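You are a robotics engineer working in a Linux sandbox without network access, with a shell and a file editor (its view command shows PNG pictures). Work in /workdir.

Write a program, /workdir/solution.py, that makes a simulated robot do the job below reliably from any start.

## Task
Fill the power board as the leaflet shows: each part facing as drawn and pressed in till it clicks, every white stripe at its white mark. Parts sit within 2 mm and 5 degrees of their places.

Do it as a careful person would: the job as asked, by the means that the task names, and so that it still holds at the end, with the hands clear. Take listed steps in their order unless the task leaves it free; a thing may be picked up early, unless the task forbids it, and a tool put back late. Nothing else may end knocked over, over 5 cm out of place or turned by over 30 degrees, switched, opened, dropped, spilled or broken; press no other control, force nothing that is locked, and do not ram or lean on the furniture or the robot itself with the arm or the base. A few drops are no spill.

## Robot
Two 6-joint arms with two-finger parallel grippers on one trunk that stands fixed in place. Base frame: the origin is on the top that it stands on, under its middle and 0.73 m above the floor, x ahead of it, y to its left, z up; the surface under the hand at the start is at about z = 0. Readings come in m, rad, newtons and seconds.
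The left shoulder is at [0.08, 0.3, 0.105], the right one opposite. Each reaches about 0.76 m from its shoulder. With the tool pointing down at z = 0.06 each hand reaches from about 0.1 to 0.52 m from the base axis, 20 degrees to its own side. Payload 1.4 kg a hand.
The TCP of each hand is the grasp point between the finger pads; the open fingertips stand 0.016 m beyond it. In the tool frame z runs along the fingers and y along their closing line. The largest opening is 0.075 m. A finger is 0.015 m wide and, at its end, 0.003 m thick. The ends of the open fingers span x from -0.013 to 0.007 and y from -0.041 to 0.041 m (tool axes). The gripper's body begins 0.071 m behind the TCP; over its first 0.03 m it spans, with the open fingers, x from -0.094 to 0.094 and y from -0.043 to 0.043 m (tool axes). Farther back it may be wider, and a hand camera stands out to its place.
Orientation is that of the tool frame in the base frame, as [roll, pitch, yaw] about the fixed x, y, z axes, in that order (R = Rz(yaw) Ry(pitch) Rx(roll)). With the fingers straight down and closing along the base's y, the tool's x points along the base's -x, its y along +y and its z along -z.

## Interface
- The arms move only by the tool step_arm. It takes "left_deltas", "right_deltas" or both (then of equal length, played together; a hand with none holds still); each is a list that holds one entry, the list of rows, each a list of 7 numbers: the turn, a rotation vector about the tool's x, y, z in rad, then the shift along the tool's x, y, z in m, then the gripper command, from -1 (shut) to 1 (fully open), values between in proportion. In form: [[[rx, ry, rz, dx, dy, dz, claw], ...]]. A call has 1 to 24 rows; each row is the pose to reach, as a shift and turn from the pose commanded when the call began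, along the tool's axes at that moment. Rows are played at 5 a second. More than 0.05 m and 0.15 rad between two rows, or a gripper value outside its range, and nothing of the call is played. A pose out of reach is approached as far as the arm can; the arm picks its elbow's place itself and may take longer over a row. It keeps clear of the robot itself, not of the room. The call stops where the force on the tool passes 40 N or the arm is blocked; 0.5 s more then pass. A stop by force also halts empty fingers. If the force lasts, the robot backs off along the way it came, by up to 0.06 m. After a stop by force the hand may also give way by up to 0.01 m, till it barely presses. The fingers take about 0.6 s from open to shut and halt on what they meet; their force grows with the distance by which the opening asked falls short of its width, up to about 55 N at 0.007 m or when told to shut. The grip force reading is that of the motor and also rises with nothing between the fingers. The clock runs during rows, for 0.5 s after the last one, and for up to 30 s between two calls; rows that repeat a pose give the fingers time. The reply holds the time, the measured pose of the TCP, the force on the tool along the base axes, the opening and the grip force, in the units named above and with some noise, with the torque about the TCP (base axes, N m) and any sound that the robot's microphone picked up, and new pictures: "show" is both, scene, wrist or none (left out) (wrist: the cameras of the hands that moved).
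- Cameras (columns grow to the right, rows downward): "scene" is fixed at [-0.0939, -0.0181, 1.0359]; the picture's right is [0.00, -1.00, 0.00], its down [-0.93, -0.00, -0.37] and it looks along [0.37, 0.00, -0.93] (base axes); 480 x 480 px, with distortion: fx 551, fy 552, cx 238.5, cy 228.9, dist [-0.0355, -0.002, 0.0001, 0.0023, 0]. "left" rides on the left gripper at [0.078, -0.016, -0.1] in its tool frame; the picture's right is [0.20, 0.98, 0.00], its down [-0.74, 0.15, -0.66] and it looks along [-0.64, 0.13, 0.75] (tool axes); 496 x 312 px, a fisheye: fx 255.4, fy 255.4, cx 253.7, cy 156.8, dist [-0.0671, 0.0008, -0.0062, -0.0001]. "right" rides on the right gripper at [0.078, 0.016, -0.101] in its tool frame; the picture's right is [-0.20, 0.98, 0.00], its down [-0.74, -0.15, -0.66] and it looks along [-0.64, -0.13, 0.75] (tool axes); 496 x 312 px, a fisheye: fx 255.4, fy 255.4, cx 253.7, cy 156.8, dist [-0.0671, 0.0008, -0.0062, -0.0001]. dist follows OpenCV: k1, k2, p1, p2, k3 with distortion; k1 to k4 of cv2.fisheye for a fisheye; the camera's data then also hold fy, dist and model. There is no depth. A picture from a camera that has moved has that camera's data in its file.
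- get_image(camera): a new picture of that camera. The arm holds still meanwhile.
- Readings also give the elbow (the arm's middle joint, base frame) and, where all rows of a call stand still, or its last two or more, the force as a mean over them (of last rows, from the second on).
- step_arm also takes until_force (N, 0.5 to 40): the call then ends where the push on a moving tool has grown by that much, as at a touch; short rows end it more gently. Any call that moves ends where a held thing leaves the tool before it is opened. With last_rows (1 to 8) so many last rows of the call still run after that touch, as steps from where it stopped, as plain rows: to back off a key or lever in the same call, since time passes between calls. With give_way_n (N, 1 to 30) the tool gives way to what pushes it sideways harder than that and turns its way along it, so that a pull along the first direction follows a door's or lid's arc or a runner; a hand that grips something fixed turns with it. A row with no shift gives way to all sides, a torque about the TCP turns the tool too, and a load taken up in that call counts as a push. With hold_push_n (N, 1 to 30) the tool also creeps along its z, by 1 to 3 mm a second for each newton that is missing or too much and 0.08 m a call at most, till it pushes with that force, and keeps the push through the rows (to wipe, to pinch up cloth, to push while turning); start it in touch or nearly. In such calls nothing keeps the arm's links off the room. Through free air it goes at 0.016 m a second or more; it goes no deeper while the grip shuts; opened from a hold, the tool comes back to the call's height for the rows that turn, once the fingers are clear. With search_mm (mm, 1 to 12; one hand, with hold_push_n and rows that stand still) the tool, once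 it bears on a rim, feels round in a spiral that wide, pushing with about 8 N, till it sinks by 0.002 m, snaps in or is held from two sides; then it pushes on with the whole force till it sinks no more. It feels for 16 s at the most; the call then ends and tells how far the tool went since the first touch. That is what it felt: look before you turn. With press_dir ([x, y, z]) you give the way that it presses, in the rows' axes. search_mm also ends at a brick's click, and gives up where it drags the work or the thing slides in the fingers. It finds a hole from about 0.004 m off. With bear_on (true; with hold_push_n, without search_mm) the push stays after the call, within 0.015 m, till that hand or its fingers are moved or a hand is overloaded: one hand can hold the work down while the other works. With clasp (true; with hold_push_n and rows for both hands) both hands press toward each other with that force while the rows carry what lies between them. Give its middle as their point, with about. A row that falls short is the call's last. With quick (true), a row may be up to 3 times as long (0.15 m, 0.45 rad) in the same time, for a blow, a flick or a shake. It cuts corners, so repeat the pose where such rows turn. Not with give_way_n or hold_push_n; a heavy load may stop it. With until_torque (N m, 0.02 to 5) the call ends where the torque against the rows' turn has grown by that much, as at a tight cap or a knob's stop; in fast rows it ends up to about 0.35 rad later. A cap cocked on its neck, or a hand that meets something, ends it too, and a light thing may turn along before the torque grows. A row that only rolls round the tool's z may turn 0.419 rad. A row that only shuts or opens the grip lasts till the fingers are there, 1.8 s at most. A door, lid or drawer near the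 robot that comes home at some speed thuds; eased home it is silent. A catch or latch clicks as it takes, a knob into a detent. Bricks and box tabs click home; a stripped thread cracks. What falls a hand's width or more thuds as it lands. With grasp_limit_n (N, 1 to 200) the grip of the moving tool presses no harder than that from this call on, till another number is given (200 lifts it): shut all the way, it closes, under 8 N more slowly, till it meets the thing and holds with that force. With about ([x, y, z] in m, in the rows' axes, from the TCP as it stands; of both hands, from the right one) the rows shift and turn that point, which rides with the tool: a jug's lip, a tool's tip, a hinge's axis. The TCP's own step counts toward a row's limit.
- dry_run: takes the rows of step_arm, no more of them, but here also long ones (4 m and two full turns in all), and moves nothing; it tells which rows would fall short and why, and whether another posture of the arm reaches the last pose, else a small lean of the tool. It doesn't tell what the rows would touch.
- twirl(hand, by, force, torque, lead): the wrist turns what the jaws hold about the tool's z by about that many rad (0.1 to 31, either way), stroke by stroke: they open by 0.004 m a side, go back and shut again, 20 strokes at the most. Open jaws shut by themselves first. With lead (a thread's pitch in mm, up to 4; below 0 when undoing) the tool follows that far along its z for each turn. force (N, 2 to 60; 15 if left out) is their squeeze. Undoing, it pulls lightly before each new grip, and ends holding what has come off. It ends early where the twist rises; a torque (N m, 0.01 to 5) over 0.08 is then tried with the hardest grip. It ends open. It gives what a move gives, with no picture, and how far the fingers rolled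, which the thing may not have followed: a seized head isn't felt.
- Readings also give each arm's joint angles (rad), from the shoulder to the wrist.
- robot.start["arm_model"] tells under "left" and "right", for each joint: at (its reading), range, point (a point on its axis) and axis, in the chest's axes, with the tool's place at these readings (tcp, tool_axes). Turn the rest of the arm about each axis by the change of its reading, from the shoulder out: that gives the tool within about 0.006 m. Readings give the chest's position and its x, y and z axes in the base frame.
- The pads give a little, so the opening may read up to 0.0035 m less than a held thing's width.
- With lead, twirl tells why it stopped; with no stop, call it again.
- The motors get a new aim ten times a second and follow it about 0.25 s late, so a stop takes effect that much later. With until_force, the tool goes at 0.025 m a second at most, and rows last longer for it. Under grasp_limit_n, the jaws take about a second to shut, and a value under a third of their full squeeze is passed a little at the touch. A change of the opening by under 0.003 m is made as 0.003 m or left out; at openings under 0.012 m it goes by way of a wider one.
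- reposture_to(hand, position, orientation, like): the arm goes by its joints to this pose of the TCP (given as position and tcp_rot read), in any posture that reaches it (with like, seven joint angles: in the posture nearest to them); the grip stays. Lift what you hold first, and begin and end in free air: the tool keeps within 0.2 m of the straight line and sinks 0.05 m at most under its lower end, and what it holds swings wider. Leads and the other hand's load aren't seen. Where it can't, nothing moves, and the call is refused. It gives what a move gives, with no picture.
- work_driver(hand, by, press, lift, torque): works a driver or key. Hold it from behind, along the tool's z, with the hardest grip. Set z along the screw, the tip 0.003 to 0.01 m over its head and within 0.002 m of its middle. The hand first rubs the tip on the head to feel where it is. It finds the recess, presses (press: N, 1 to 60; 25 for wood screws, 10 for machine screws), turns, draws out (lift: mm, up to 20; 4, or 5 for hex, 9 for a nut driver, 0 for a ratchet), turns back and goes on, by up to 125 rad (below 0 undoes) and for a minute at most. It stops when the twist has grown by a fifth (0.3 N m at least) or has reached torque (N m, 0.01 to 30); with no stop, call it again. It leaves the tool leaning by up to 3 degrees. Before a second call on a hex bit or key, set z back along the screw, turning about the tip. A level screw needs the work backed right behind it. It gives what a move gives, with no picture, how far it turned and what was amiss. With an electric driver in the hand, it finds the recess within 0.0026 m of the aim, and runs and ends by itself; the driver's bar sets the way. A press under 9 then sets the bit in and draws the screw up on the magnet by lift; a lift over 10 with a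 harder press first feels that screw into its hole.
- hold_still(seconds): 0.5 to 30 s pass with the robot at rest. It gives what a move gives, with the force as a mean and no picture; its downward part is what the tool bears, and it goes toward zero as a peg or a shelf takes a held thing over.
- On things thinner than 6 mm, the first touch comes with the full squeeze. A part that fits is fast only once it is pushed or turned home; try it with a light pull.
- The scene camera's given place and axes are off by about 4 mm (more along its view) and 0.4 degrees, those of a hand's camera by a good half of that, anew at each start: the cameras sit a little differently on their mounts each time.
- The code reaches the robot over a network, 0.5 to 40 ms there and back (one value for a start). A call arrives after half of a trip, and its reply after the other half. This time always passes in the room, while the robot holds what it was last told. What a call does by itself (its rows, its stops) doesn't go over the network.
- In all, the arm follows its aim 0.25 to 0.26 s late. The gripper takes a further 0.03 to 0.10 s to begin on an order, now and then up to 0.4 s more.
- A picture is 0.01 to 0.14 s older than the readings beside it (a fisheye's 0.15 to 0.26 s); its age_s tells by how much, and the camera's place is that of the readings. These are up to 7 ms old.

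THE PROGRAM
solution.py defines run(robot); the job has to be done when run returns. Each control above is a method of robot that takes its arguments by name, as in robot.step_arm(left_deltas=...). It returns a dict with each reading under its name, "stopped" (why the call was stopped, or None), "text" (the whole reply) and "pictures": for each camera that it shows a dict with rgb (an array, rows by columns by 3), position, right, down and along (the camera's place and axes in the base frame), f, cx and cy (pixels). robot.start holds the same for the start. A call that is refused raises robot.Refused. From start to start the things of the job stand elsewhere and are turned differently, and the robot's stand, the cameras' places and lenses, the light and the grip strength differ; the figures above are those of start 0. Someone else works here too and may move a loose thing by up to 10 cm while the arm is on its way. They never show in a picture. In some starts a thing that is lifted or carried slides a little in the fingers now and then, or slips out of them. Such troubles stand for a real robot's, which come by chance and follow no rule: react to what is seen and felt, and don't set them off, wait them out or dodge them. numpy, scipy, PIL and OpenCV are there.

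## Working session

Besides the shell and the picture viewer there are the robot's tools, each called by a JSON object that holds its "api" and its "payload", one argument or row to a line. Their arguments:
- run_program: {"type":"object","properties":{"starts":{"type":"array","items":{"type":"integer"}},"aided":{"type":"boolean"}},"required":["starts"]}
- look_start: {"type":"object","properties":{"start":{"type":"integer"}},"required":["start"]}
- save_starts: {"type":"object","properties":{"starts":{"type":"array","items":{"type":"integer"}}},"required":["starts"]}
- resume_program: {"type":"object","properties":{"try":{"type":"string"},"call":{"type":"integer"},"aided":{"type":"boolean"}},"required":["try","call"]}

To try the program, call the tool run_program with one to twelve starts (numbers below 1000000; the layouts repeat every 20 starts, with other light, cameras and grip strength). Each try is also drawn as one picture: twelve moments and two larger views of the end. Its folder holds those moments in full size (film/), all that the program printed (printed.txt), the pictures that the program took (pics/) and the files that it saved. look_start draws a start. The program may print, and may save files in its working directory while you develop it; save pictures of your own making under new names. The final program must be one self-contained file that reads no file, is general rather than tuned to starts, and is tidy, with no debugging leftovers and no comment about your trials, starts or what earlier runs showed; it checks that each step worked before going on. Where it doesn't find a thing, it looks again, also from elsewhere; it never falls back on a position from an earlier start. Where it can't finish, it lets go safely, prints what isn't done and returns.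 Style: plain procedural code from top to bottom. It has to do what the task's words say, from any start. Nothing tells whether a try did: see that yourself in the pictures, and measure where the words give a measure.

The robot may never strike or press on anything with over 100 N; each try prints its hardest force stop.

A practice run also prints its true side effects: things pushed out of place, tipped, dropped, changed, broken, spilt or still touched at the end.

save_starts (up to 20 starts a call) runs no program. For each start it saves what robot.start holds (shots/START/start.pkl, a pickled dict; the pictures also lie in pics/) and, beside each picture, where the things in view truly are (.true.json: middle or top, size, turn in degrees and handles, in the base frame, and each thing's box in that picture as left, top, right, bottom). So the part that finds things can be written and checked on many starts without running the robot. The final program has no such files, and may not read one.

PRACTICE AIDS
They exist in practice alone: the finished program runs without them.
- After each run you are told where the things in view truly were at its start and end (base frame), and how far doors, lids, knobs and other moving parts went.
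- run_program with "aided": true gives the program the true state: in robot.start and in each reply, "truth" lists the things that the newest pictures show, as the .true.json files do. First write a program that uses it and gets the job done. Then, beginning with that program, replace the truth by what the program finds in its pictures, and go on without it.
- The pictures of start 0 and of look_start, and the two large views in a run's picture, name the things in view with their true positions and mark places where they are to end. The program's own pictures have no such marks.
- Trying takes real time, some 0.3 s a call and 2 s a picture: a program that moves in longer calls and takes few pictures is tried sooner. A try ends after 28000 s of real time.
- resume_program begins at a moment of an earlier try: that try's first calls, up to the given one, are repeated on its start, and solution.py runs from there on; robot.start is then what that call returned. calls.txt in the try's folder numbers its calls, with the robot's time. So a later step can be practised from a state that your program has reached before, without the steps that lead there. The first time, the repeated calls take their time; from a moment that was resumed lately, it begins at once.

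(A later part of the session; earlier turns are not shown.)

```bash
cd /workdir; cat src/30_motion.py src/45_looking.py src/70_job.py
```

```text
# ---------------------------------------------------------------- motion

# How far an aim must lead a moving joint (mrad): friction, friction per N m of load, offset, offset per N m; and the doubt of each.
LEADS = np.array([[5, 0, 0, 0], [5.5, 2.2, 0, 0], [5, 2.1, 0, -0.8], [11, 4, 0, 0], [12, 8, 0, 0], [12, 0, 0, 0]]) * MM
LEAD_DOUBTS = np.array([[2, 0, 1, 0], [3, 0.6, 2, 0.6], [3, 0.6, 2, 0.8], [3, 6, 2, 6], [4, 8, 2, 8], [4, 0, 2, 0]]) * MM
STIFFNESS = np.array([80, 80, 80, 10, 10, 10])
WIDEST = 0.075


def note(reply):
    now.reading, now.clicks = reply, now.clicks + ("snap" in reply["text"])
    return reply


def check_loads():
    """Raises InterruptedError where a held thing has left the fingers."""
    for hand, thing in now.held.items():
        if thing and width_of(hand) < 0.5 * now.gripped[hand]:
            now.held[hand] = None
            lose(thing)
            raise InterruptedError(f"the {thing.kind} has slipped out of the fingers")


def play(aims, opening=None, **options):
    """Commands the hands through rows of joint angles; aims and opening are keyed by hand. Returns why it stopped."""
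    now.opening.update(opening or {})
    count, first = max(len(rows) for rows in aims.values()), 0
    aims = {hand: np.array([rows[min(i, len(rows) - 1)] for i in range(count)]) for hand, rows in aims.items()}
    while first < count:
        deltas, last = {}, min(first + 24, count)
        for hand, rows in aims.items():
            origin, claw = tool_pose(hand, now.aim[hand]), float(np.clip(2 * now.opening[hand] / WIDEST - 1, -1, 1))
            deltas[hand] = [gap(origin, G).tolist() + [claw] for G in tool_pose(hand, rows[first:last])]
            last = min([last] + [first + i for i, row in enumerate(deltas[hand]) if np.linalg.norm(row[:3]) > 2.5])
        try:
            reply = note(now.robot.step_arm(**{hand + "_deltas": [rows[:last - first]] for hand, rows in deltas.items()}, **options))
        except now.robot.Refused as refusal:
            return str(refusal)
        trouble = reply["stopped"] or ("out of reach" if "out of reach" in reply["text"] else None)
        for hand in HANDS:
            if reply["stopped"] or (trouble and hand in aims):
                now.aim[hand], now.sure[hand] = read_joints(hand), False
            elif hand in aims:
                now.aim[hand] = aims[hand][last - 1]
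        check_loads()
        if trouble:
            return trouble
        first = last
    return None


def spaced(hand, path, shift_step, turn_step):
    """Rows along a path of joint angles, no farther apart than the steps."""
    fine = np.concatenate([np.linspace(a, b, 12, endpoint=False) for a, b in zip(path, path[1:])] + [path[-1:]])
    G = tool_pose(hand, fine)
    D = inverse(G[:-1]) @ G[1:]
    turned = np.arccos(np.clip((np.trace(D[:, :3, :3], axis1=1, axis2=2) - 1) / 2, -1, 1))
    steps = np.maximum.reduce([np.linalg.norm(D[:, :3, 3], axis=1) / shift_step, turned / turn_step,
                               abs(np.diff(fine, axis=0)).max(1) / (1.2 * turn_step)])
    along = np.r_[0, np.cumsum(steps + 1e-9)]
    pace = np.r_[0.5, np.ones(max(int(along[-1] - 0.3), 0)), 0.6, 0.2]
    wanted = np.cumsum(pace) / pace.sum() * along[-1]
    return np.stack([np.interp(wanted, along, fine[:, j]) for j in range(6)], -1)


def lead_terms(hand, q, way):
    torques = np.r_[0, weight_torques(hand, q), 0]
    return np.stack([way, way * abs(torques), np.ones(6), torques], -1)


def leads(hand, q, way):
    """How far the aims must lie beyond the joints to move them this way, as learnt from the latest moves."""
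    terms = lead_terms(hand, q, way)
    expected = (terms * LEADS).sum(1)
    for j in range(6):
        moves = [move for move in now.moves[hand][-80:] if move.telling[j]]
        if moves:
            F, places = np.array([terms[j]] + [move.terms[j] for move in moves]), np.array([q] + [move.q for move in moves])
            near = np.exp(-((places[:, None] - places) ** 2).sum(-1) / 0.4 ** 2)
            K = F * LEAD_DOUBTS[j] ** 2 @ F.T + 0.0025 ** 2 * (near * (1 + np.outer(F[:, 0], F[:, 0])) + 1.5 * np.eye(len(F)))
            expected[j] += K[0, 1:] @ np.linalg.solve(K[1:, 1:], [move.strain[j] for move in moves] - F[1:] @ LEADS[j])
    return expected


def follow(hand, path, shift_step, turn_step, rest, free=True, **options):
    """Makes the true joint angles follow the path, leading each joint by its friction. Returns why it stopped."""
    start, read = true_joints(hand), read_joints(hand)
    rows = spaced(hand, np.array([start, *path]), shift_step, turn_step)
    steps = np.diff(np.r_[[start], rows], axis=0)
    errors = np.linspace(joint_errors(hand, read), joint_errors(hand, rows[-1]), len(rows) + 1)[1:]
    lead = np.where(steps > 0, *[leads(hand, rows[-1], way * np.ones(6)) + way * BACKLASH for way in (1, -1)])
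    aims = np.where(abs(rows - start).max(0) > 0.001, rows - errors + lead, now.aim[hand])
    aims = list(np.clip(aims, LIMITS[:, 0] + 0.003, LIMITS[:, 1] - 0.003))
    now.strained[hand] = not free
    trouble = play({hand: aims + aims[-1:] * rest}, **options)
    if free and now.sure[hand] and not trouble:
        q, way = read_joints(hand), np.sign(steps[-1])
        telling = ((q - read) * way > 0.006) & (steps[-3:].sum(0) * way > 0.006)
        now.moves[hand].append(Record(q=q, terms=lead_terms(hand, q, way), strain=now.aim[hand] - q, telling=telling))
    return trouble


def travel(hand, goal, rest=3):
    """Moves the arm briskly through free air to these true joint angles. Tells whether it got there."""
    for attempt in range(3):
        if not now.sure[hand]:
            set_aim(hand)
        path = find_way(hand, goal, all_blocks())
        if path is not None and not follow(hand, path, 0.07 / (1 + attempt), 0.28 / (1 + attempt), rest, quick=True):
            return True
    return False


def line(A, B, count=5):
    """Poses along the straight way from A to B."""
    v = gap(A, B)
    return np.array([A @ nudge(v * k / count) for k in range(1, count + 1)])


def glide(hand, G, step=0.012, rest=3, **options):
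    """Moves the tool straight to the true pose G."""
    path = joints_for(hand, line(true_tool(hand), G))
    path = path[np.isfinite(path).all(1)]
    return follow(hand, path, step, 0.07, rest, **options) if len(path) else "out of reach"


def miss_of(hand, G, weights=(0.02, 0.02, 0.03, 1, 1, 1)):
    """How far the tool is from the pose G; a turn counts by what it does a little way off."""
    return np.linalg.norm(gap(true_tool(hand), G) * weights)


def settle(hand, G, tolerance=0.001, weights=(0.02, 0.02, 0.03, 1, 1, 1), tries=5):
    """Works off what friction has left between the tool and the pose G. Joints move in small jerks, so it stirs as few as will do."""
    for _ in range(tries):
        q, here = true_joints(hand), true_tool(hand)
        miss, J = gap(here, G) * weights, jacobian(hand, q, here) * np.array(weights)[:, None]
        choices = []
        for moving in np.stack(grid(*[(0, 1)] * 6), -1):
            step = np.linalg.solve((J * moving).T @ (J * moving) + 0.02 ** 2 * np.eye(6), (J * moving).T @ miss)
            if (abs(step) >= 0.003 * moving).all() and within_limits(q + step, 0.015):
                choices.append((((miss - J @ step) ** 2).sum() + ((J * moving * 0.0025) ** 2).sum() + ((0.03 * step) ** 2).sum(), step))
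        step = min(choices, key=lambda choice: choice[0])[1] if choices else np.zeros(6)
        if np.linalg.norm(miss) < tolerance or not step.any() or follow(hand, [q + step], 0.02, 0.1, 0):
            break
    return miss_of(hand, G, weights) < 2 * tolerance


def push(hand, point, force, twist=0):
    """Bears down on what the tool touches at the point with this force, by straining each joint as much as that takes. The twist turns it about the upright."""
    q, J = read_joints(hand), jacobian(hand, true_joints(hand), shift(point))
    strain = -force * J[5] / STIFFNESS
    way = np.clip(strain / 0.01, -1, 1) * [1, 1, 1, 0, 0, 0]
    aim = np.clip(q + strain + leads(hand, q, way) + np.linalg.lstsq(J, twist * np.eye(6)[2], 0.005)[0], LIMITS[:, 0] + 0.003, LIMITS[:, 1] - 0.003)
    count = max(3, int(abs(aim - now.aim[hand]).sum() / 0.1) + 1)
    now.strained[hand] = True
    return play({hand: [*np.linspace(now.aim[hand], aim, count + 1)[1:], aim]})


def grip(hand, opening):
    """Opens or shuts the fingers and gives the width that they come to."""
    play({hand: [now.aim[hand]] * 3}, {hand: opening})
    return width_of(hand)


def set_aim(hand):
    """Gives the arm an absolute aim where it stands, so that what it is commanded is known again."""
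    q = np.clip(read_joints(hand), LIMITS[:, 0] + 0.02, LIMITS[:, 1] - 0.02)
    G = inverse(now.base[hand]) @ tool_pose(hand, q)
    try:
        note(now.robot.reposture_to(hand=hand, position=G[:3, 3].tolist(), orientation=Rotation.from_matrix(G[:3, :3]).as_euler("xyz").tolist()))
        now.aim[hand], now.sure[hand] = q, True
    except now.robot.Refused:
        pass


def robot_balls(view):
    """The balls of both arms, those of the picture's own hand placed by its camera."""
    sets = [arm_balls(hand, true_joints(hand)) for hand in HANDS if hand != view.hand]
    return np.concatenate(sets + [move_balls(tool_in(view, hand), hand_balls(hand, width_of(hand))) for hand in HANDS])


def tool_in(view, hand):
    return view.camera @ inverse(camera_mount(hand)) if hand == view.hand else true_tool(hand)


def pose_in(view, thing):
    return tool_in(view, thing.hand) @ thing.pose if thing.hand else pose_of(thing)


def blocks_in(view, but=None):
    return [b for thing in now.things if thing is not but for b in thing_blocks(thing, pose_in(view, thing))]


def make_view(name, picture):
    view = Record(hand=name, lens=now.lens[name], marks=0, rgb=picture["rgb"].astype(np.float32))
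    view.grey = view.rgb[..., :2].mean(-1)
    if name == "scene":
        view.camera = given_place(picture) if now.scene is None else board_pose() @ now.scene
    else:
        view.q, view.camera = taut_joints(name), true_tool(name) @ camera_mount(name)
    view.free = np.float32(depth_image(view, robot_balls(view), blocks_in(view)) > 5)
    if name != "scene":
        place_view(view)
    view.balls = robot_balls(view)
    prepare(view)
    return view


def look(name):
    """A new picture. Pictures are older than the readings, so an arm that still trails far behind its aim first gets time to come to rest."""
    if name in HANDS and not now.strained[name] and abs(now.aim[name] - read_joints(name)).max() > 0.035:
        play({name: [now.aim[name]] * 3})
    return make_view(name, now.robot.get_image(camera=name)["pictures"][name])


def begin(robot):
    now.robot, now.reading, now.sights, now.scene, now.clicks = robot, robot.start, [], None, 0
    now.opening, now.sure, now.held = dict.fromkeys(HANDS, WIDEST), dict.fromkeys(HANDS, False), dict.fromkeys(HANDS)
    now.moves, now.strained, now.gripped, now.clear = {hand: [] for hand in HANDS}, dict.fromkeys(HANDS, False), {}, {}
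    now.chance, now.things, now.lost, now.phantoms, now.unseen = np.random.default_rng(0), [], [], [], []
    now.first_errors, now.first_spread = usual_errors()
    now.spread = now.first_spread
    set_errors(now.first_errors)
    pictures = robot.start["pictures"]
    now.lens = {name: {key: picture[key] for key in ("f", "fy", "cx", "cy", "dist", "model")} for name, picture in pictures.items()}
    now.aim = {hand: read_joints(hand) for hand in HANDS}
    now.mount = {hand: inverse(read_tool(hand)) @ given_place(pictures[hand]) for hand in HANDS}
    for hand in HANDS:
        own = Record(lens=now.lens[hand], rgb=pictures[hand]["rgb"], camera=now.mount[hand])
        now.clear[hand] = cv2.erode(np.float32(depth_image(own, hand_balls(hand, WIDEST), []) > 5), np.ones((25, 25)), borderValue=0)


# ---------------------------------------------------------------- keeping track of things by sight

@cache
def flips_of(kind):
    """The turns, end for end and about the upright axis, that leave a part's outline much as it is."""
    if kind == "fuse" or kind not in GRIPS:
        return np.eye(4)[None]
    count, middle = {"capacitor": 36, "choke": 1}.get(kind, 2), np.array(GRIPS[kind][-1][2]) * MM
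    over, spin = grid((0, np.pi), np.arange(count) * 2 * np.pi / count)
    return shift(middle) @ pose(turns(0, over) @ turns(2, spin)) @ shift(-middle)


def flip_scores(view, model, poses):
    """The log odds that one picture gives to each flip of a part. But for a capacitor's plain marks, a single picture doesn't prove much."""
    marks, pins = np.array([(marking_score(view, model, P), pin_score(view, model, P)) for P in poses]).T
    if model.kind == "capacitor":
        return marks + pins + np.r_[tab_scores(view, poses[0]), tab_scores(view, poses[36])]
    scores = 0.6 * marks + pins + 12 * likeness(view, model, poses)[0]
    return np.maximum(scores - scores.max(), -5)


def best_flip(views, thing, P):
    """Adds what the pictures tell to the odds of each flip of the thing. Gives the likeliest flip, and the pose that goes with it."""
    flips, model, rolls = flips_of(thing.kind), thing.model, thing.kind == "capacitor"
    poses = P @ flips
    if len(flips) > 1 and not rolls:
        poses = np.array([best_near(views, model, M, spread_about(model, M, 0.03, 0.0015), 3, 60) for M in poses])
    odds = (0.7 if rolls else 0.9) * thing.odds + sum(flip_scores(view, model, poses) for view in views)
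    k = (odds + 0.5 * (np.arange(len(odds)) == 0) * (not rolls)).argmax()
    order = np.einsum("aij,bij->ab", (flips[k] @ flips)[:, :3, :3], flips[:, :3, :3]).argmax(1)
    thing.odds = np.maximum(odds[order] - odds[k], -7 if rolls else -12)
    return flips[k], poses[k]


def refit(views, thing, spread, flip=False):
    """The likeness and the pose of a thing near where it is expected, or farther off if it shows much better there.
    With flip, it may prove to lie the other way round."""
    for view in views:
        view.depth = depth_image(view, view.balls, blocks_in(view, thing))
    expected = pose_in(views[0], thing)
    near, far = best_near(views, thing.model, expected, 1.5 * spread, pull=0.012), best_near(views, thing.model, expected, 9 * spread, 6)
    P, spread = (far, 9 * spread) if np.diff(joint_likeness(views, thing.model, np.array([near, far])))[0] > 0.25 else (near, spread)
    if flip and len(thing.odds) > 1:
        F, P = best_flip(views, thing, P)
        thing.pose, expected, spread = thing.pose @ F, expected @ F, carry_nudge(F) @ spread @ carry_nudge(F).T
    P = fit_edges(views, thing.model, expected, spread, P)
    return joint_likeness(views, thing.model, P[None])[0], P


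def between_pads(thing):
    """The pose of a held thing, set square and central between the pads."""
    across = thing.pose[1, :3]
    axis = abs(across).argmax()
    round_about = {"capacitor": 2, "fuse": 1}.get(thing.kind, axis)
    closing = np.eye(3)[axis] * np.sign(across[axis]) if axis == round_about else unit(across * (np.arange(3) != round_about))
    middle = np.array(next((grip for grip in GRIPS[thing.kind] if grip[0] == axis), GRIPS[thing.kind][0])[2]) * MM
    P = shift(PAD) @ pose(turn(np.cross(thing.pose[:3, :3] @ closing, Y))) @ shift(-PAD) @ thing.pose
    return shift(-carry(P, middle)[1] * Y) @ P


def hold_look(hand, doubt=1, watched=False):
    """Looks how the held thing sits in the fingers, also with the other hand's camera if that watches it. Gives the hand's own picture."""
    thing, views = now.held[hand], [look(name) for name in (hand, OTHER[hand])[:1 + watched]]
    view, views = views[0], views[:1] + [second for second in views[1:] if second.marks >= 4]
    if doubt >= 1:
        thing.pose = between_pads(thing)
    spread = spread_about(thing.model, thing.pose, (0.02, 0.07 * doubt, 0.02), (0.0025 * doubt, 0.0007, 0.0025 * doubt))
    spread[2, 2] += 0.08 ** 2 * (thing.kind == "capacitor")
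    (view.score, P), view.paired = refit(views, thing, spread, doubt >= 1), len(views) > 1
    noise = doubt < 1 and not view.paired and not differs(thing, pose_in(view, thing), P, 0.0015, 0.06)
    thing.pose = thing.pose @ nudge(gap(pose_in(view, thing), P) * (0.25 if noise else 1))
    return view


def lose(thing):
    """Notes that a thing is no longer where it was thought to be."""
    now.lost.append(middle_of(thing))
    now.things = [other for other in now.things if other is not thing]


def check_things(view, wanted):
    """Fits the wanted thing and its loose neighbours anew. One that shows badly or has moved much has to be examined again."""
    for thing in [t for t in now.things if t.place is None and t.kind in GRIPS and np.linalg.norm(middle_of(t) - middle_of(wanted)) < 0.09]:
        view.depth = depth_image(view, view.balls, blocks_in(view, thing))
        before = pose_of(thing)
        if likeness(view, thing.model, before[None])[1][0] > (0.15 if thing is wanted else 0.6):
            score, P = refit([view], thing, spread_about(thing.model, before, (0.03, 0.03, 0.08), (0.004, 0.004, 0.001)), thing is wanted)
            if score < 0.45 * min(thing.clearness or 0.6, 0.8) / (1 + thing.fumbles) or differs(thing, before, P, 0.009, 4):
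                thing.clearness = None
            else:
                thing.pose = inverse(board_pose()) @ P


# ---------------------------------------------------------------- surveying the bench

def bench_spots(wide, step=0.025):
    """Points all over the part of the bench on which things can lie."""
    spots = np.stack(grid(np.arange(0.07, 0.58, step), now.errors[1] + np.arange(-wide, wide + 0.01, step), [0.015]), -1)
    return spots[block_distances(np.c_[spots + 0.03 * Z, np.zeros(len(spots))], fixed_blocks()) > 0]


def view_quality(hand, cameras, spots):
    """How well the hand's camera would show each spot from each pose, were nothing but its own gripper in the way."""
    seen = carry(inverse(cameras), spots)
    ranges = np.linalg.norm(seen, axis=-1)
    clear = sample(now.clear[hand], project(now.lens[hand], seen), cv2.INTER_NEAREST)
    return clear * np.minimum(0.24 / ranges, 1) ** 2 * np.clip((cameras[:, 2:3, 3] - spots[:, 2]) / ranges * 1.5 - 0.3, 0, 1)


def outlooks(hand, targets, lines, other):
    """Tool poses at which one of the lines in the camera's frame ends at its target, and the arm is clear of all things and of the other arm's balls."""
    count, chance, mount = len(targets), now.chance, camera_mount(hand)
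    R = turns(2, np.arctan2(targets[:, 1] - shoulder(hand)[1], targets[:, 0] - shoulder(hand)[0]) + chance.uniform(-0.5, 0.5, count)) \
        @ turns(0, chance.uniform(-0.8, 0.8, count)) @ turns(1, chance.uniform(-1, 0.8, count)) @ np.diag([-1, 1, -1]) @ turns(2, chance.uniform(-1.9, 1.9, count))
    G = pose(R, targets - (R @ carry(mount, lines)[..., None])[..., 0])
    G = G[within_limits(joints_for(hand, G), 0.1)][:count // 10]
    return G[clearance(hand, joints_for(hand, G), all_blocks(), other) > 0.024] if len(G) else G


def vantage(hand, spots, needs, earlier=(), near=0.2):
    """A tool pose from which the camera sees most of what is needed, unlike the earlier postures, and how much that is."""
    lines = unit([0, -0.3, 1]) * now.chance.uniform(near, 1.6 * near, (4000, 1))
    G = outlooks(hand, spots[now.chance.choice(len(spots), len(lines), p=needs / needs.sum())], lines, body_balls(OTHER[hand], parked(OTHER[hand])))
    if len(G) == 0:
        return None, 0
    worth = view_quality(hand, G @ camera_mount(hand), spots) @ needs
    for before in earlier:
        worth *= 1 - 0.8 * np.exp(-((joints_for(hand, G) - before) ** 2).sum(1) / 1.2 ** 2)
    return G[worth.argmax()], worth.max()


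def unhidden(eyes, points, balls, blocks):
    """For each eye and point, whether none of the balls and blocks stands between the two."""
    probes = points[:, None] + unit(eyes[:, None] - points)[:, :, None] * np.arange(0.003, 0.12, 0.009)[:, None]
    probes = np.concatenate([probes, np.full(probes.shape[:-1] + (1,), 0.001)], -1)
    return np.array([(ball_distance(some, balls) > 0) & (block_distances(some, blocks).min(1) > 0) for some in probes])


def watch(hand, thing):
    """Brings the free hand's camera to where it sees the board, and the held thing from another side than its holder. Tells whether it is there."""
    holder, tool, middle = thing.hand, true_tool(thing.hand), middle_of(thing)
    taken = [body_balls(holder, q) for q in (true_joints(holder), joints_for(holder, pose_over(holder, tool, Z))) if np.isfinite(q).all()]
    lines = unit(now.chance.uniform([-0.7, -0.5, 1], [0.7, -0.1, 1], (30000, 3))) * now.chance.uniform(0.16, 0.3, (30000, 1))
    G = outlooks(hand, np.tile(middle, (len(lines), 1)), lines, np.concatenate(taken))[:200]
    if len(G) == 0:
        return False
    cameras, points = G @ camera_mount(hand), carry(pose_of(thing), thing.model.edge[::len(thing.model.edge) // 25])
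    eyes, balls = cameras[:, :3, 3] - middle, np.r_[arm_balls(holder, true_joints(holder)), move_balls(tool, hand_balls(holder, width_of(holder)))]
    marks = carry(board_pose(), np.array(MARKS)[::3] * [MM, MM, 0] + 0.002 * Z)
    shown = [(view_quality(hand, cameras, spots) * unhidden(cameras[:, :3, 3], spots, balls, all_blocks())).mean(1) for spots in (points, marks)]
    across = np.linalg.norm(np.cross(unit(eyes), unit((tool @ camera_mount(holder))[:3, 3] - middle)), axis=1)
    worth = shown[0] * np.sqrt(shown[1]) * across ** 3 / np.linalg.norm(eyes, axis=1)
    return any(travel(hand, joints_for(hand, G[k])) for k in np.argsort(-worth)[:3] if worth[k] > 0)


def find_board():
    """Finds the board roughly in the fixed camera's picture. Tells whether it is there."""
    view = look("scene")
    match, camera = print_search(view, inverse(board_pose()) @ view.camera, 300, np.arange(-3, 4) * 0.04, [0])
    board = view.camera @ inverse(camera)
    now.first_errors[:4] = *board[:2, 3], BOARD_TOP, np.arctan2(board[1, 0], board[0, 0])
    set_errors(now.first_errors)
    now.scene = register(view, camera, np.diag([0.008] * 3 + [0.008] * 3) ** 2)[0] if match > 0.5 else None
    return match > 0.5


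def learn_arm(hand):
    """Looks at the board from several sides to learn how the arm and its camera err. Tells whether it has seen the board."""
    marks, earlier, views = carry(board_pose(), np.array(MARKS) * [MM, MM, 0]), [], []
    for _ in range(9):
        G = vantage(hand, marks, np.ones(len(marks)), earlier)[0]
        if G is not None and reach(hand, G):
            earlier.append(true_joints(hand))
            view = look(hand)
            views += [Record(lens=view.lens, grey=view.grey)] * (view.marks >= 18)
        if len(views) == 5:
            find_fingertips(hand, views)
            break
    return len(views) > 1


def sweep(spots, needs, most):
    """Looks at the spots from one place after another, and gives the pictures one by one."""
    for _ in range(most):
        choices = [(*vantage(hand, spots, needs + 1e-6), hand) for hand in HANDS]
        G, worth, hand = max(choices, key=lambda choice: choice[1])
        if G is None:
            continue
        quality = view_quality(hand, (G @ camera_mount(hand))[None], spots)[0]
        needs *= 1 - 0.4 * quality
        park(OTHER[hand])
        if reach(hand, G):
            view = look(hand)
            view.depth = depth_image(view, view.balls, foot_blocks())
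            needs *= 1 - 0.9 * quality * in_sight(view, carry(inverse(view.camera), spots))[1]
            yield view


# ---------------------------------------------------------------- the job

def loose_parts(place):
    return [thing for thing in now.things if thing.kind == PLACES[place][0] and thing.place is None]


def take_stock(place):
    """Finds what has been lost, and makes sure how the parts for this place lie."""
    for attempt in range(4):
        lost, now.lost = now.lost, []
        if lost and attempt % 2 == 0:
            search(4, lost)
        if (lost and attempt % 2) or not loose_parts(place):
            search(12, wide=0.44)
        for thing in loose_parts(place):
            if thing.clearness is None:
                examine(thing)
        if loose_parts(place) and not now.lost:
            break


def best_pick(things, place):
    """The hand, the part and the grasp that lead most easily to the place, else any that takes a part up; None where there is none."""
    options = [(hand, thing, pickings(hand, thing, pose_of(thing))) for thing in things for hand in HANDS]
    ways = [(way.cost, hand, thing, way.grasp) for hand, thing, grasps in options if (way := way_on(hand, thing, place, grasps))]
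    ways = ways or [(grasps.cost[0], hand, thing, pick_from(grasps, 0)) for hand, thing, grasps in options if len(grasps.T)]
    return min(ways, key=lambda way: way[0])[1:] if ways else None


def take_up(place):
    """Takes up a part for the place. Where none can be gripped, it shoves one into the open."""
    take_stock(place)
    things = [thing for thing in loose_parts(place) if thing.clearness]
    choice = best_pick([thing for thing in things if thing.fumbles < 3], place)
    if choice:
        hand, thing, grasp = choice
        worked = pick(hand, thing, grasp)
        thing.setbacks, thing.fumbles = 0, {True: 0, None: thing.fumbles + 0.6, False: thing.fumbles + 1}[worked]
        if worked is False:
            thing.clearness = None
            thing.failures.append((hand, grasp.T))
    elif things:
        thing = things[now.chance.integers(len(things))]
        if plan := best_shove(thing):
            shove(plan.hand, thing, plan)
        thing.clearness, thing.fumbles, thing.shoves = None, 0, thing.shoves + 1
        if thing.shoves > 3:
            refute(thing)


def bring_on(hand, place):
    """Presses the held part in or hands it over. Where neither will do, it lays the part down."""
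    thing = now.held[hand]
    held = Record(T=inverse(thing.pose)[None], width=np.array([width_of(hand)]), hold=np.array([0.005]), cost=np.zeros(1))
    way = way_on(hand, thing, place, held, slack=1) if thing.setbacks < 5 else None
    if way is None:
        return put_down(hand)
    if way.take is None:
        grasp, worked = way.grasp, insert(hand, thing, place, way.grasp)
    else:
        hand, grasp, worked = OTHER[hand], way.take, hand_over(hand, thing, way)
    thing.setbacks += {True: 0.7, None: 1, False: 2}[worked]
    if worked is False:
        thing.failures.append((hand, grasp.T))


def next_step(place):
    holders = [hand for hand in HANDS if now.held[hand]]
    if holders:
        bring_on(holders[0], place)
    else:
        take_up(place)


def carefully(step, *arguments):
    """Takes a step and gives its result. Where it is broken off, the hands draw back and the result is False."""
    try:
        return step(*arguments)
    except (InterruptedError, ValueError, IndexError, cv2.error, now.robot.Refused) as trouble:
        print("A step was broken off:", trouble)
    for hand in HANDS:
        with suppress(InterruptedError):
            if not now.held[hand]:
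                grip(hand, max(width_of(hand), 0.02))
            back_away(hand, Z)
    return False


def fill(place):
    """Works at one place till its part has clicked in. Tells whether it has."""
    for _ in range(40):
        carefully(next_step, place)
        if any(thing.place == place for thing in now.things):
            return True
    return False


def get_ready():
    """Finds the board, learns how the arms err and finds the things on the bench. Tells whether the work can begin."""
    now.unseen = [UNSEEN]
    for hand in HANDS:
        park(hand)
    if not any(find_board() for _ in range(3)):
        return False
    for hand in HANDS:
        if not (learn_arm(hand) or learn_arm(hand)):
            return False
        park(hand)
    search(12)
    if any(map(missing, CUES)):
        search(10, wide=0.44)
    return True


def clear_away():
    """Lays down what the hands still hold and draws both arms back."""
    for hand in HANDS:
        if now.held[hand]:
            put_down(hand)
    for hand in HANDS:
        if not park(hand):
            back_away(hand, Z)
            park(hand)


def run(robot):
    begin(robot)
    places = list(range(len(PLACES)))
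    if any(carefully(get_ready) for _ in range(3)):
        while places and fill(places[0]):
            places.pop(0)
    if carefully(clear_away) is False:
        carefully(clear_away)
    if places:
        print("Not fitted:", ", ".join(PLACES[place][0] for place in places))
    else:
        print("Every part has clicked into its place.")
```

```bash
cd /workdir; cat src/50_grasps.py; cat src/40_things.py
```

```text
# ---------------------------------------------------------------- choosing grasps

# Where a part can be gripped: the closing axis, the part's width along it, and the middle and half size of the faces (mm).
GRIPS = {
    "fuse": [(0, 10.2, (0, 0, 5), (0, 10, 0)), (1, 38, (0, 0, 5), (3.5, 0, 3.5))],
    "relay": [(0, 16, (0, 0, 11), (0, 14.5, 11)), (1, 29, (0, 0, 11), (8, 0, 11))],
    "terminal block": [(0, 16, (0, 0, 10), (0, 16, 10)), (1, 32, (0, 0, 10), (8, 0, 10))],
    "choke": [(0, 12, (0, 0, 19), (0, 11, 12)), (1, 32, (0, 0, 1.5), (9, 0, 1.5)), (1, 29.2, (0, 0, 18.3), (5, 0, 0))],
    "transformer": [(0, 30, (0, 0, 20.5), (0, 11, 8)), (1, 42, (0, 0, 19), (8, 0, 19))],
    "control card": [(0, 11.6, (-5, 0, 29), (0, 16, 10)), (1, 32, (-7, 0, 29), (5, 0, 10)), (1, 54, (0, 0, 20), (0, 0, 20)),
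                     (2, 40, (0, 0, 20), (0, 26, 0))],
    "rectifier": [(0, 20, (4, 0, 32), (0, 25, 8)), (1, 50, (4, 0, 20), (10, 0, 20))],
    "capacitor": [(1, 35, (0, 0, 25), (0, 0, 24))],
}
PAD = np.array([-3, 0, 8]) * MM
# A fuse is held by its ends and set on its clips, this high over its place; the fingers don't fit any deeper.
THROAT = 0.0049


def depth_in_pad(points):
    """How far inside the outline of a finger's pad points of the tool's frame lie."""
    x, z = points[..., 0], points[..., 2]
    return np.minimum.reduce([0.016 - z, 0.006 - x, 0.87 * (x + 0.011) - 0.45 * (z - 0.016), z + 0.016, x + 0.02])


def hold_of(faces, T):
    """How firmly pads hold the faces with the tool at T (part's frame): the spread of the points that they surely cover."""
    points = inverse(T)[:, None, :3] @ np.concatenate([faces, np.ones(faces.shape[:-1] + (1,))], -1)[..., None]
    points = points[..., 0][..., [0, 1, 2]]
    weight = np.clip(depth_in_pad(points) / 0.004, 0, 1)
    total = weight.sum(1) + 1e-9
    middle = (weight[..., None] * points).sum(1) / total[:, None]
    spread = np.sqrt((weight * ((points - middle[:, None])[..., [0, 2]] ** 2).sum(-1)).sum(1) / total)
    return spread * np.minimum(np.sort(weight, 1)[:, -2], 1)


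def pick_from(options, keep):
    return Record(**{key: value[keep] for key, value in vars(options).items()})


def joined(sets):
    return Record(**{key: np.concatenate([vars(options)[key] for options in sets]) for key in vars(sets[0])})


def gripper_balls(hand, G, openings):
    """The gripper's balls for a stack of tool poses and openings."""
    shut, wide = hand_balls(hand, 0), hand_balls(hand, 1)
    balls = shut + np.asarray(openings)[:, None, None] * (wide - shut)
    return np.concatenate([balls[..., :3] @ np.swapaxes(G[:, :3, :3], 1, 2) + G[:, None, :3, 3], balls[..., 3:]], -1)


@cache
def grasps_of(kind):
    """Tool poses T in the part's frame at which it can be held, with the width, the faces and the firmness of each."""
    model, sets = model_of(kind), []
    for axis, width, middle, half in GRIPS[kind]:
        middle, half, closing = np.array(middle) * MM, np.array(half) * MM, np.eye(3)[axis]
        counts = np.where(half > 0, 7 if (half > 0).sum() == 2 else 49, 1)
        faces = middle + np.stack(grid(*[np.linspace(-h, h, n) for h, n in zip(half, counts)]), -1)
        spots = middle + np.stack(grid(*[np.linspace(-1, 1, 2 * int(h / 0.0055 + 0.5) + 1) * max(h - 0.002, 0) for h in half]), -1)
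        tilt, flip, spot = grid(np.arange(36) * np.pi / 18, (1, -1), np.arange(len(spots)))
        z = turns(axis, tilt) @ -(X if axis == 2 else Z)
        R = frame(z, np.cross(flip[:, None] * closing, z))
        T = pose(R, spots[spot] - R @ (PAD + 0.005 * Z * (kind == "fuse")))
        hold = hold_of(faces, T)
        balls = gripper_balls("left", T, np.full(len(T), width * MM + 0.003))
        keep = (hold > 0.002) & (block_distances(balls, thing_blocks(model, np.eye(4))).min(1) > 0)
        for spin in pose(turns(2, np.arange(12 if kind == "capacitor" else 1) * np.pi / 12)):
            sets.append(Record(T=spin @ T[keep], width=np.full(keep.sum(), width * MM), hold=hold[keep], cost=np.zeros(keep.sum()),
                               faces=np.broadcast_to(np.float32(carry(spin, faces)), (keep.sum(), 49, 3))))
    return joined(sets)


def likenesses(kind):
    """Poses, in a part's frame, in which it looks and works the same."""
    about = shift([0, 0, 0.005]) @ pose(turns(1, np.arange(36) * np.pi / 18)) @ shift([0, 0, -0.005]) if kind == "fuse" else np.eye(4)[None]
    return np.concatenate([about, about @ pose(turns(2, np.pi))]) if kind in ("fuse", "choke") else about


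def posture_cost(q):
    """Grows as the joints near their limits or the elbow straightens."""
    room = np.minimum(q - LIMITS[:, 0], LIMITS[:, 1] - q) - [0, 0, 0.25, 0, 0, 0]
    return (np.clip(1 - room / 0.25, 0, 3) ** 2).sum(-1)


def reachable(hand, G, back, margin=0.05):
    """Which tool poses the arm can take, and also that far back along the tool and that far up."""
    return np.all([within_limits(joints_for(hand, M), margin) for M in (G, G @ shift(-back * Z), shift(back * Z) @ G)], 0)


def arm_room(hand, q, blocks, opening=0.05):
    """The room to spare between the arm itself and the blocks, and between the hand and the robot."""
    return np.minimum(block_distances(arm_balls(hand, q)[:, 2:], blocks).min(1) - 0.012, self_room(hand, q, opening) - 0.002)


def weak_cost(hold):
    return np.clip(1 - hold / 0.0045, 0, 1) ** 2 * 8


def shunned(hand, thing, T):
    """A cost for tool poses, in the part's frame, that lie near those which have failed."""
    cost = np.zeros(len(T))
    for failed in (inverse(F) @ T for who, F in thing.failures if who == hand):
        cost += 8 * np.exp((np.trace(failed[:, :3, :3], axis1=1, axis2=2) - 3) / 0.25 - (failed[:, :3, 3] ** 2).sum(1) / 0.02 ** 2)
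    return cost


def fittings(hand, thing, place, grasps, slack=0):
    """Those of the grasps with which the hand can press the part into its place, the best first. Slack eases the margins."""
    sets, blocks, target = [], all_blocks(but=thing), place_pose(place)
    if thing.kind == "fuse":
        grasps, target = pick_from(grasps, grasps.width > 0.03), target @ shift(THROAT * Z)
    for same in likenesses(thing.kind):
        G = target @ same @ grasps.T
        options = pick_from(Record(**vars(grasps) | {"G": G, "same": np.broadcast_to(same, G.shape)}), G[:, 2, 2] < -np.cos(0.56 + 0.12 * slack))
        sets.append(pick_from(options, reachable(hand, options.G, 0.03 - 0.015 * slack, 0.06 - 0.04 * slack)))
    options = joined(sets)
    if len(options.G) == 0:
        return options
    q = joints_for(hand, options.G)
    room = block_distances(gripper_balls(hand, options.G, options.width + 0.005), blocks).min(1)
    under = carry(inverse(options.T), np.array([[0, 0, thing.model.high[2] / 2]]))[:, 0] - PAD
    lever = np.linalg.norm((options.G[:, :2, :3] @ under[..., None])[..., 0], axis=1)
    options.cost = options.cost + (np.arccos(-options.G[:, 2, 2].clip(-1, 1)) / 0.35) ** 2 + posture_cost(q) + weak_cost(options.hold) \
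        + (lever / 0.005) ** 2 + 4 * np.clip(1 - room / 0.004, 0, 2) ** 2 + shunned(hand, thing, options.T)
    options = pick_from(options, (room > (-0.003 if thing.kind == "fuse" else 0.0005) - 0.003 * slack) & (arm_room(hand, q, blocks) > -0.006 * slack))
    return pick_from(options, np.argsort(options.cost))


def pickings(hand, thing, P):
    """The grasps with which the hand can take up the part from the pose P, the best first."""
    grasps, blocks = grasps_of(thing.kind), all_blocks(but=thing)
    G = P @ grasps.T
    grasps = pick_from(grasps, (G[:, 2, 2] < -np.cos(0.85)) & (abs(G[:, 2, 1]) < (0.14 if thing.kind == "capacitor" else 0.5)))
    k, lean = grid(np.arange(len(grasps.T)), np.radians([0, -6, 6, -12, 12, -18, 18]))
    options = pick_from(grasps, k)
    options.lean, options.G = lean, P @ options.T @ shift(PAD) @ pose(turns(0, lean)) @ shift(-PAD)
    options = pick_from(options, reachable(hand, options.G, 0.03))
    if len(options.G) == 0:
        return options
    options.opening = np.minimum(options.width + 0.014, WIDEST)
    for _ in range(2):
        room = block_distances(gripper_balls(hand, options.G, options.opening)[:, :2 * len(FINGER_BALLS)], blocks).min(1)
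        back = shift(-np.clip(0.0015 - room, 0, 0.01)[:, None] * Z)
        options.G, options.T = options.G @ back, options.T @ back
    options.hold = hold_of(options.faces, options.T @ shift(-abs(np.sin(options.lean) * options.width / 2)[:, None] * Z))
    options = pick_from(options, options.hold > 0.0012)
    if len(options.G) == 0:
        return options
    q = joints_for(hand, options.G)
    sweep = [gripper_balls(hand, options.G @ shift(-back * Z), opening) for back, opening in ((0, options.width), (0, options.opening), (0.012, options.opening), (0.025, options.opening))]
    room = block_distances(np.concatenate(sweep, 1), blocks).min(1)
    spare = np.minimum(*[arm_room(hand, joints_for(hand, G), blocks, options.opening.max()) for G in (options.G, options.G @ shift(-0.025 * Z))])
    lever = np.linalg.norm((carry(options.G, PAD[None])[:, 0] - carry(P, thing.model.middle))[:, :2], axis=1)
    options.cost = (np.arccos(-options.G[:, 2, 2].clip(-1, 1)) / 0.6) ** 2 + (options.lean * options.width / 0.004) ** 2 + posture_cost(q) \
        + weak_cost(options.hold) + (lever / 0.015) ** 2 + 12 * np.clip(1 - spare / 0.015, 0, 1) ** 2 + shunned(hand, thing, options.T)
    options.approach = inverse(P) @ options.G
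    options = pick_from(options, (room > 0.0005) & within_limits(q) & (spare > 0))
    return pick_from(options, np.argsort(options.cost))


def varied(options, count):
    """The best of the options that differ from one another."""
    left, kept = np.arange(len(options.T)), []
    while len(left) and len(kept) < count:
        kept.append(left[0])
        D = inverse(options.T[left[0]]) @ options.T[left] @ shift(PAD)
        left = left[(np.trace(D[:, :3, :3], axis1=1, axis2=2) < 2.93) | (np.linalg.norm(D[:, :3, 3] - PAD, axis=1) > 0.003)]
    return pick_from(options, np.array(kept, int))


def room_between(giver, gives, takes):
    """The room between the two grippers while one takes the part from the other, for each pair of grasps."""
    a = [gripper_balls(giver, gives.T @ shift(-back * Z), gives.width + wider) for back, wider in ((0, 0), (0, 0.008))]
    b = [gripper_balls(OTHER[giver], takes.T @ shift(-back * Z), takes.width + wider) for back, wider in ((0, 0.012), (0, 0))]
    return np.array([np.minimum(ball_distance(a[0][i], b[0]), ball_distance(a[1][i], b[1])) for i in range(len(gives.T))])


def meeting(giver, thing, give, take, blocks):
    """The cost and the part's pose for handing it over with these two tool poses; None where the arms cannot meet."""
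    taker, count = OTHER[giver], 12000
    R = Rotation.random(count, random_state=now.chance).as_matrix()
    R = R[((R @ give[:3, 2])[:, 2] < 0.1) & ((R @ take[:3, 2])[:, 2] < 0.1)]
    P = pose(R, now.chance.uniform([0.17, -0.15, 0.11], [0.4, 0.15, 0.24], (len(R), 3)) - R @ thing.model.middle)
    cost = 15 * P[:, 2, 3] + 5 * abs(P[:, 0, 3] - 0.22)
    for hand, T in ((giver, give), (taker, take), (giver, give @ shift(-0.04 * Z)), (taker, take @ shift(-0.04 * Z))):
        q = joints_for(hand, P @ T)
        keep = within_limits(q, 0.1)
        P, cost = P[keep], (cost + posture_cost(q) / 2 + 0.2 * abs(q[:, 4] - np.pi / 2))[keep]
    for k in np.argsort(cost)[:40]:
        qa, qb = (joints_for(hand, P[k] @ T @ shift(np.array([0, -0.04])[:, None] * Z)) for hand, T in ((giver, give), (taker, take)))
        if min(clearance(giver, qa, blocks, arm_balls(taker, qb[0])).min(), clearance(taker, qb, blocks, arm_balls(giver, qa[0])).min()) > 0.018:
            return cost[k], P[k]
    return None


def pair_costs(room, slack=0):
    return np.where(room > 0.002 - 0.003 * slack, 6 * np.clip(1 - room / 0.008, 0, 2) ** 2, np.inf)


def best_pair(giver, thing, gives, takes, slack=0):
    """The cheapest way of handing the part over from one of the first grasps to one of the second; None where there is none."""
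    gives, takes = varied(gives, 30), varied(takes, 50 if len(gives.T) > 1 else 200)
    if len(gives.T) == 0 or len(takes.T) == 0:
        return None
    cost = gives.cost[:, None] + takes.cost + pair_costs(room_between(giver, gives, takes), slack)
    for _ in range(6):
        i, j = np.unravel_index(cost.argmin(), cost.shape)
        if np.isinf(cost[i, j]):
            break
        met = meeting(giver, thing, gives.T[i], takes.T[j], all_blocks(but=thing))
        if met:
            return Record(cost=cost[i, j] + met[0], grasp=pick_from(gives, i), take=pick_from(takes, j), P=met[1])
        cost[np.ix_(*[np.einsum("nij,ij->n", o.T[:, :3, :3], o.T[k, :3, :3]) > 2.8 for o, k in ((gives, i), (takes, j))])] = np.inf
    return None


def stopovers(hand, thing, takes):
    """Grasps from which the hand can give the part back to one of the other hand's grasps, the best first."""
    grasps, takes = grasps_of(thing.kind), varied(takes, 8)
    firm = np.flatnonzero(grasps.hold > 0.7 * np.median(grasps.hold))
    options = pick_from(grasps, now.chance.permutation(firm)[:300 if len(takes.T) else 0])
    if len(options.T):
        options.cost = weak_cost(options.hold) + shunned(hand, thing, options.T) \
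            + (takes.cost[:, None] + pair_costs(room_between(OTHER[hand], takes, options))).min(0)
    return pick_from(options, np.argsort(options.cost))


def way_on(hand, thing, place, grasps, slack=0):
    """The cheapest way to the place from one of this hand's grasps: straight, by the other hand, or there and back.
    None where there is none. A fuse is too small to be handed over."""
    if len(grasps.T) == 0:
        return None
    direct = fittings(hand, thing, place, grasps, slack)
    ways = [Record(cost=direct.cost[0], grasp=pick_from(direct, 0), take=None)] if len(direct.T) else []
    for fitter, toll, enough in ((OTHER[hand], 3, 8 + 8 * slack), (hand, 8, 16 + 8 * slack)):
        if thing.kind != "fuse" and all(way.cost > enough for way in ways):
            takes = fittings(fitter, thing, place, grasps_of(thing.kind))
            way = best_pair(hand, thing, grasps, stopovers(OTHER[hand], thing, takes) if fitter == hand else takes, slack)
            ways += [Record(**vars(way) | {"cost": way.cost + toll})] if way else []
    return min(ways, key=lambda way: way.cost, default=None)


def shove_ways(thing):
    """The shifts along the bench that a part has room for, each with a measure of how easy it is to take up afterwards."""
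    P, blocks, ways = pose_of(thing), all_blocks(but=thing)[1:], []
    axis = P[:3, {"fuse": 1, "capacitor": 2}.get(thing.kind, 0)]
    rolls = thing.kind in ("fuse", "capacitor") and abs(axis[2]) < 0.5
    headings = np.arctan2(axis[1], axis[0]) + (np.add(*grid((0, np.pi), (-0.25, 0, 0.25))) if rolls else np.arange(12) * np.pi / 6)
    for heading, length in zip(*grid(headings, (0.03, 0.055))):
        way = length * turn(heading * Z)[:, 0]
        points = carry(shift(np.linspace(0, 1, 7)[:, None] * way) @ P, thing.model.edge[::3])
        room = block_distances(np.insert(points, 3, 0, -1), blocks).min(1)
        if room.min() > min(room[0], 0) - 0.002:
            ease = sum(np.exp(-pickings(hand, thing, shift(way) @ P).cost / 4).sum() for hand in HANDS)
            ways.append((np.log(0.1 + ease) - 15 * length + now.chance.normal(0, 0.3), way))
    return ways


def on_tiptoe(spots):
    """Tool poses, leant and turned by chance, at which the shut fingertips rest on the spots."""
    roll, pitch, spin = now.chance.uniform([-0.7, -0.7, 0], [0.7, 0.7, 2 * np.pi], (len(spots), 3)).T
    R = turns(0, roll) @ turns(1, pitch) @ np.diag([-1, 1, -1]) @ turns(2, spin)
    tips = move_balls(pose(R), FINGER_BALLS[:3] * [1, 0, 1, 1])
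    return pose(R, spots - tips[:, :, :3].mean(1) * [1, 1, 0] - (tips[..., 2] - tips[..., 3]).min(1)[:, None] * Z)


def shove_starts(thing, way, on_top, count=600):
    """Tool poses at which the shut fingertips rest on top of the part, or stand low down and 4 mm behind it."""
    P, middle = pose_of(thing), middle_of(thing)
    G = on_tiptoe(np.tile(middle * [1, 1, 0], (count, 1)))
    if on_top:
        above = middle + 0.1 * Z
        return shift((above[2] - paints_along(thing.model, shift(-above) @ P, unit(np.stack(grid((-3, 0, 3), (-3, 0, 3), [-100]), -1)))[1].min()) * Z) @ G
    G = shift(max(middle[2] - 0.009, on_ground(middle[None])[0, 2] + 0.003) * Z) @ G
    for _ in range(10):
        room = block_distances(gripper_balls("left", G, np.zeros(count)), thing_blocks(thing, P)).min(1)
        G = shift(-np.maximum(0.004 - room, 0)[:, None] * unit(way)) @ G
    return G


def best_shove(thing):
    """How a hand can bring the part into the open: by a push from behind, or less surely by drawing it by its top. None where neither will do."""
    blocks, choices = all_blocks(but=thing), [(ease - 2.5 * on_top, way, on_top) for ease, way in shove_ways(thing) for on_top in (False, True)]
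    for _, way, on_top in sorted(choices, key=lambda choice: -choice[0]):
        G = shove_starts(thing, way, on_top)
        for hand in sorted(HANDS, key=lambda hand: -SIDE[hand] * middle_of(thing)[1]):
            cost = (np.arccos(-G[:, 2, 2]) / 0.3) ** 2
            for stage in (shift(0.025 * Z) @ G, G, shift(way / 2) @ G, shift(way) @ G):
                q, room = joints_for(hand, stage), block_distances(gripper_balls(hand, stage, np.zeros(len(G))), blocks).min(1)
                spare = np.where(within_limits(q), np.minimum(arm_room(hand, q, blocks, 0), room - 0.001), -1)
                cost = np.where(spare > 0, cost + posture_cost(q) / 3 + 3 * np.clip(1 - spare / 0.01, 0, 1), np.inf)
            if np.isfinite(cost.min()):
                return Record(hand=hand, G=G[cost.argmin()], way=way, on_top=on_top)
    return None


def pad_under(thing):
    """The pad in which the pins of an upright part stick; None where there is none."""
    P, pads = pose_of(thing), [pad for pad in now.things if pad.kind not in GRIPS]
    pads = [pad for pad in pads if (abs(carry(inverse(pose_of(pad)), P[:3, 3])) < pad.model.high + [0.01, 0.01, 0.004]).all()]
    return pads[0] if pads and P[2, 2] > 0.9 and thing.kind != "fuse" else None


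def best_pinning(hand, pad):
    """A tool pose at which the shut fingertips hold the pad down while the other hand draws a part out of it; None where there is none."""
    holder, P, half = OTHER[hand], pose_of(pad), pad.model.high[:2]
    spots, pulled = now.chance.uniform(0.015 - half, half - 0.015, (20000, 2)), carry(inverse(P), middle_of(now.held[holder]))[:2]
    lever = np.maximum((half + pulled) / (half + spots), (half - pulled) / (half - spots)).max(1)
    G = on_tiptoe(carry(P, np.insert(spots, 2, pad.model.high[2], 1)))
    options = pick_from(Record(G=G, cost=3 * lever + (np.arccos(-G[:, 2, 2]) / 0.5) ** 2), np.flatnonzero(reachable(hand, G, 0.035) & (lever < 3))[:1000])
    if len(options.G) == 0:
        return None
    lifted = joints_for(holder, shift(np.array([0, 0.02, 0.04])[:, None] * Z) @ true_tool(holder))
    taken = np.concatenate([body_balls(holder, q) for q in lifted if np.isfinite(q).all()])
    for height in (0, 0.035):
        q = joints_for(hand, shift(height * Z) @ options.G)
        room = clearance(hand, q, all_blocks(but=pad), taken, 0)
        options.cost = np.where(room > 0.002, options.cost + posture_cost(q) / 2 + 3 * np.clip(1 - room / 0.01, 0, 1), np.inf)
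    return options.G[options.cost.argmin()] if np.isfinite(options.cost.min()) else None


# ---------------------------------------------------------------- what is known of the things on the bench

# The parts in the leaflet's order, with the place (mm, board frame) of the middle of each one's underside.
PLACES = [("fuse", (-34, -12, 3.5)), ("fuse", (-61, -12, 3.5)), ("relay", (-53, 87, 0)), ("relay", (-53, 44, 0)),
          ("terminal block", (-55, -78, 0)), ("choke", (-2, 8, 0)), ("transformer", (-4, 75, 0)), ("control card", (-8, -66, 3.5)),
          ("rectifier", (49, -72, 0)), ("capacitor", (49, 83, 0)), ("capacitor", (49, 38, 0)), ("capacitor", (49, -7, 0))]
SOCKETS = [((x - dx, -12 - dy, 0), (x + dx, -12 + dy, top)) for x in (-34, -61) for dx, dy, top in ((7, 18, 13), (3, 22, 10.5))] \
    + [((-13, -97.5, 0), (-3, -34.5, 11))]


def place_pose(place):
    return board_pose() @ shift(np.array(PLACES[place][1]) * MM)


def new_thing(kind, P):
    return Record(kind=kind, model=model_of(kind), pose=inverse(board_pose()) @ P, hand=None, place=None, failures=[], setbacks=0, fumbles=0,
                  shoves=0, clearness=None, odds=np.zeros(len(flips_of(kind))))


def pose_of(thing):
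    """A thing's pose in the base frame. thing.pose is given in the frame of the hand that holds it, else of the board."""
    return (true_tool(thing.hand) if thing.hand else board_pose()) @ thing.pose


def middle_of(thing):
    return carry(pose_of(thing), thing.model.middle)


def load_balls(hand):
    thing = now.held[hand]
    if thing is None:
        return []
    half = (thing.model.high - thing.model.low) / 2
    radius = min(half.min() + 0.002, 0.012)
    spots = np.stack(grid(*[np.linspace(-1, 1, int(h / radius + 0.8)) * max(h - 0.7 * radius, 0) for h in half]), -1)
    return move_balls(thing.pose, np.c_[thing.model.middle + spots, np.full(len(spots), radius)])


def thing_blocks(thing, P):
    """Boxes round a thing at the pose P."""
    return [block(P, low, high) for low, high in outer_boxes(thing.kind)]


@cache
def outer_boxes(kind):
    """The corners of a box round each main piece of a thing or, where it has many, round those of each paint."""
    main = [(paint, points) for paint, points in SHAPES[kind] if np.ptp(points, axis=0).min() > 1.5 or np.ptp(points, axis=0).max() > 30]
    if len(main) > 3:
        main = [(paint, np.concatenate([points for its, points in main if its == paint])) for paint in dict(main)]
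    return [(points.min(0), points.max(0)) for _, points in main]


def all_blocks(but=None):
    blocks = fixed_blocks() + [block(board_pose(), *corners) for corners in SOCKETS] + now.unseen
    return blocks + [b for thing in now.things if thing is not but and not thing.hand for b in thing_blocks(thing, pose_of(thing))]


def spread_about(model, P, angles, shifts):
    """The covariance along a part's axes of doubts that are given along the base's axes, about the part's middle."""
    A = carry_nudge(shift(-carry(P, model.middle)) @ P)
    return A @ np.diag(np.r_[np.broadcast_to(angles, 3), np.broadcast_to(shifts, 3)] ** 2) @ A.T


def joint_likeness(views, model, poses, stride=1):
    """The mean likeness over the pictures that have the part in sight."""
    scores, shares = np.array([likeness(view, model, poses, stride) for view in views]).swapaxes(0, 1)
    return scores.sum(0) / np.maximum(shares.mean(1).sum(), 0.8)
```

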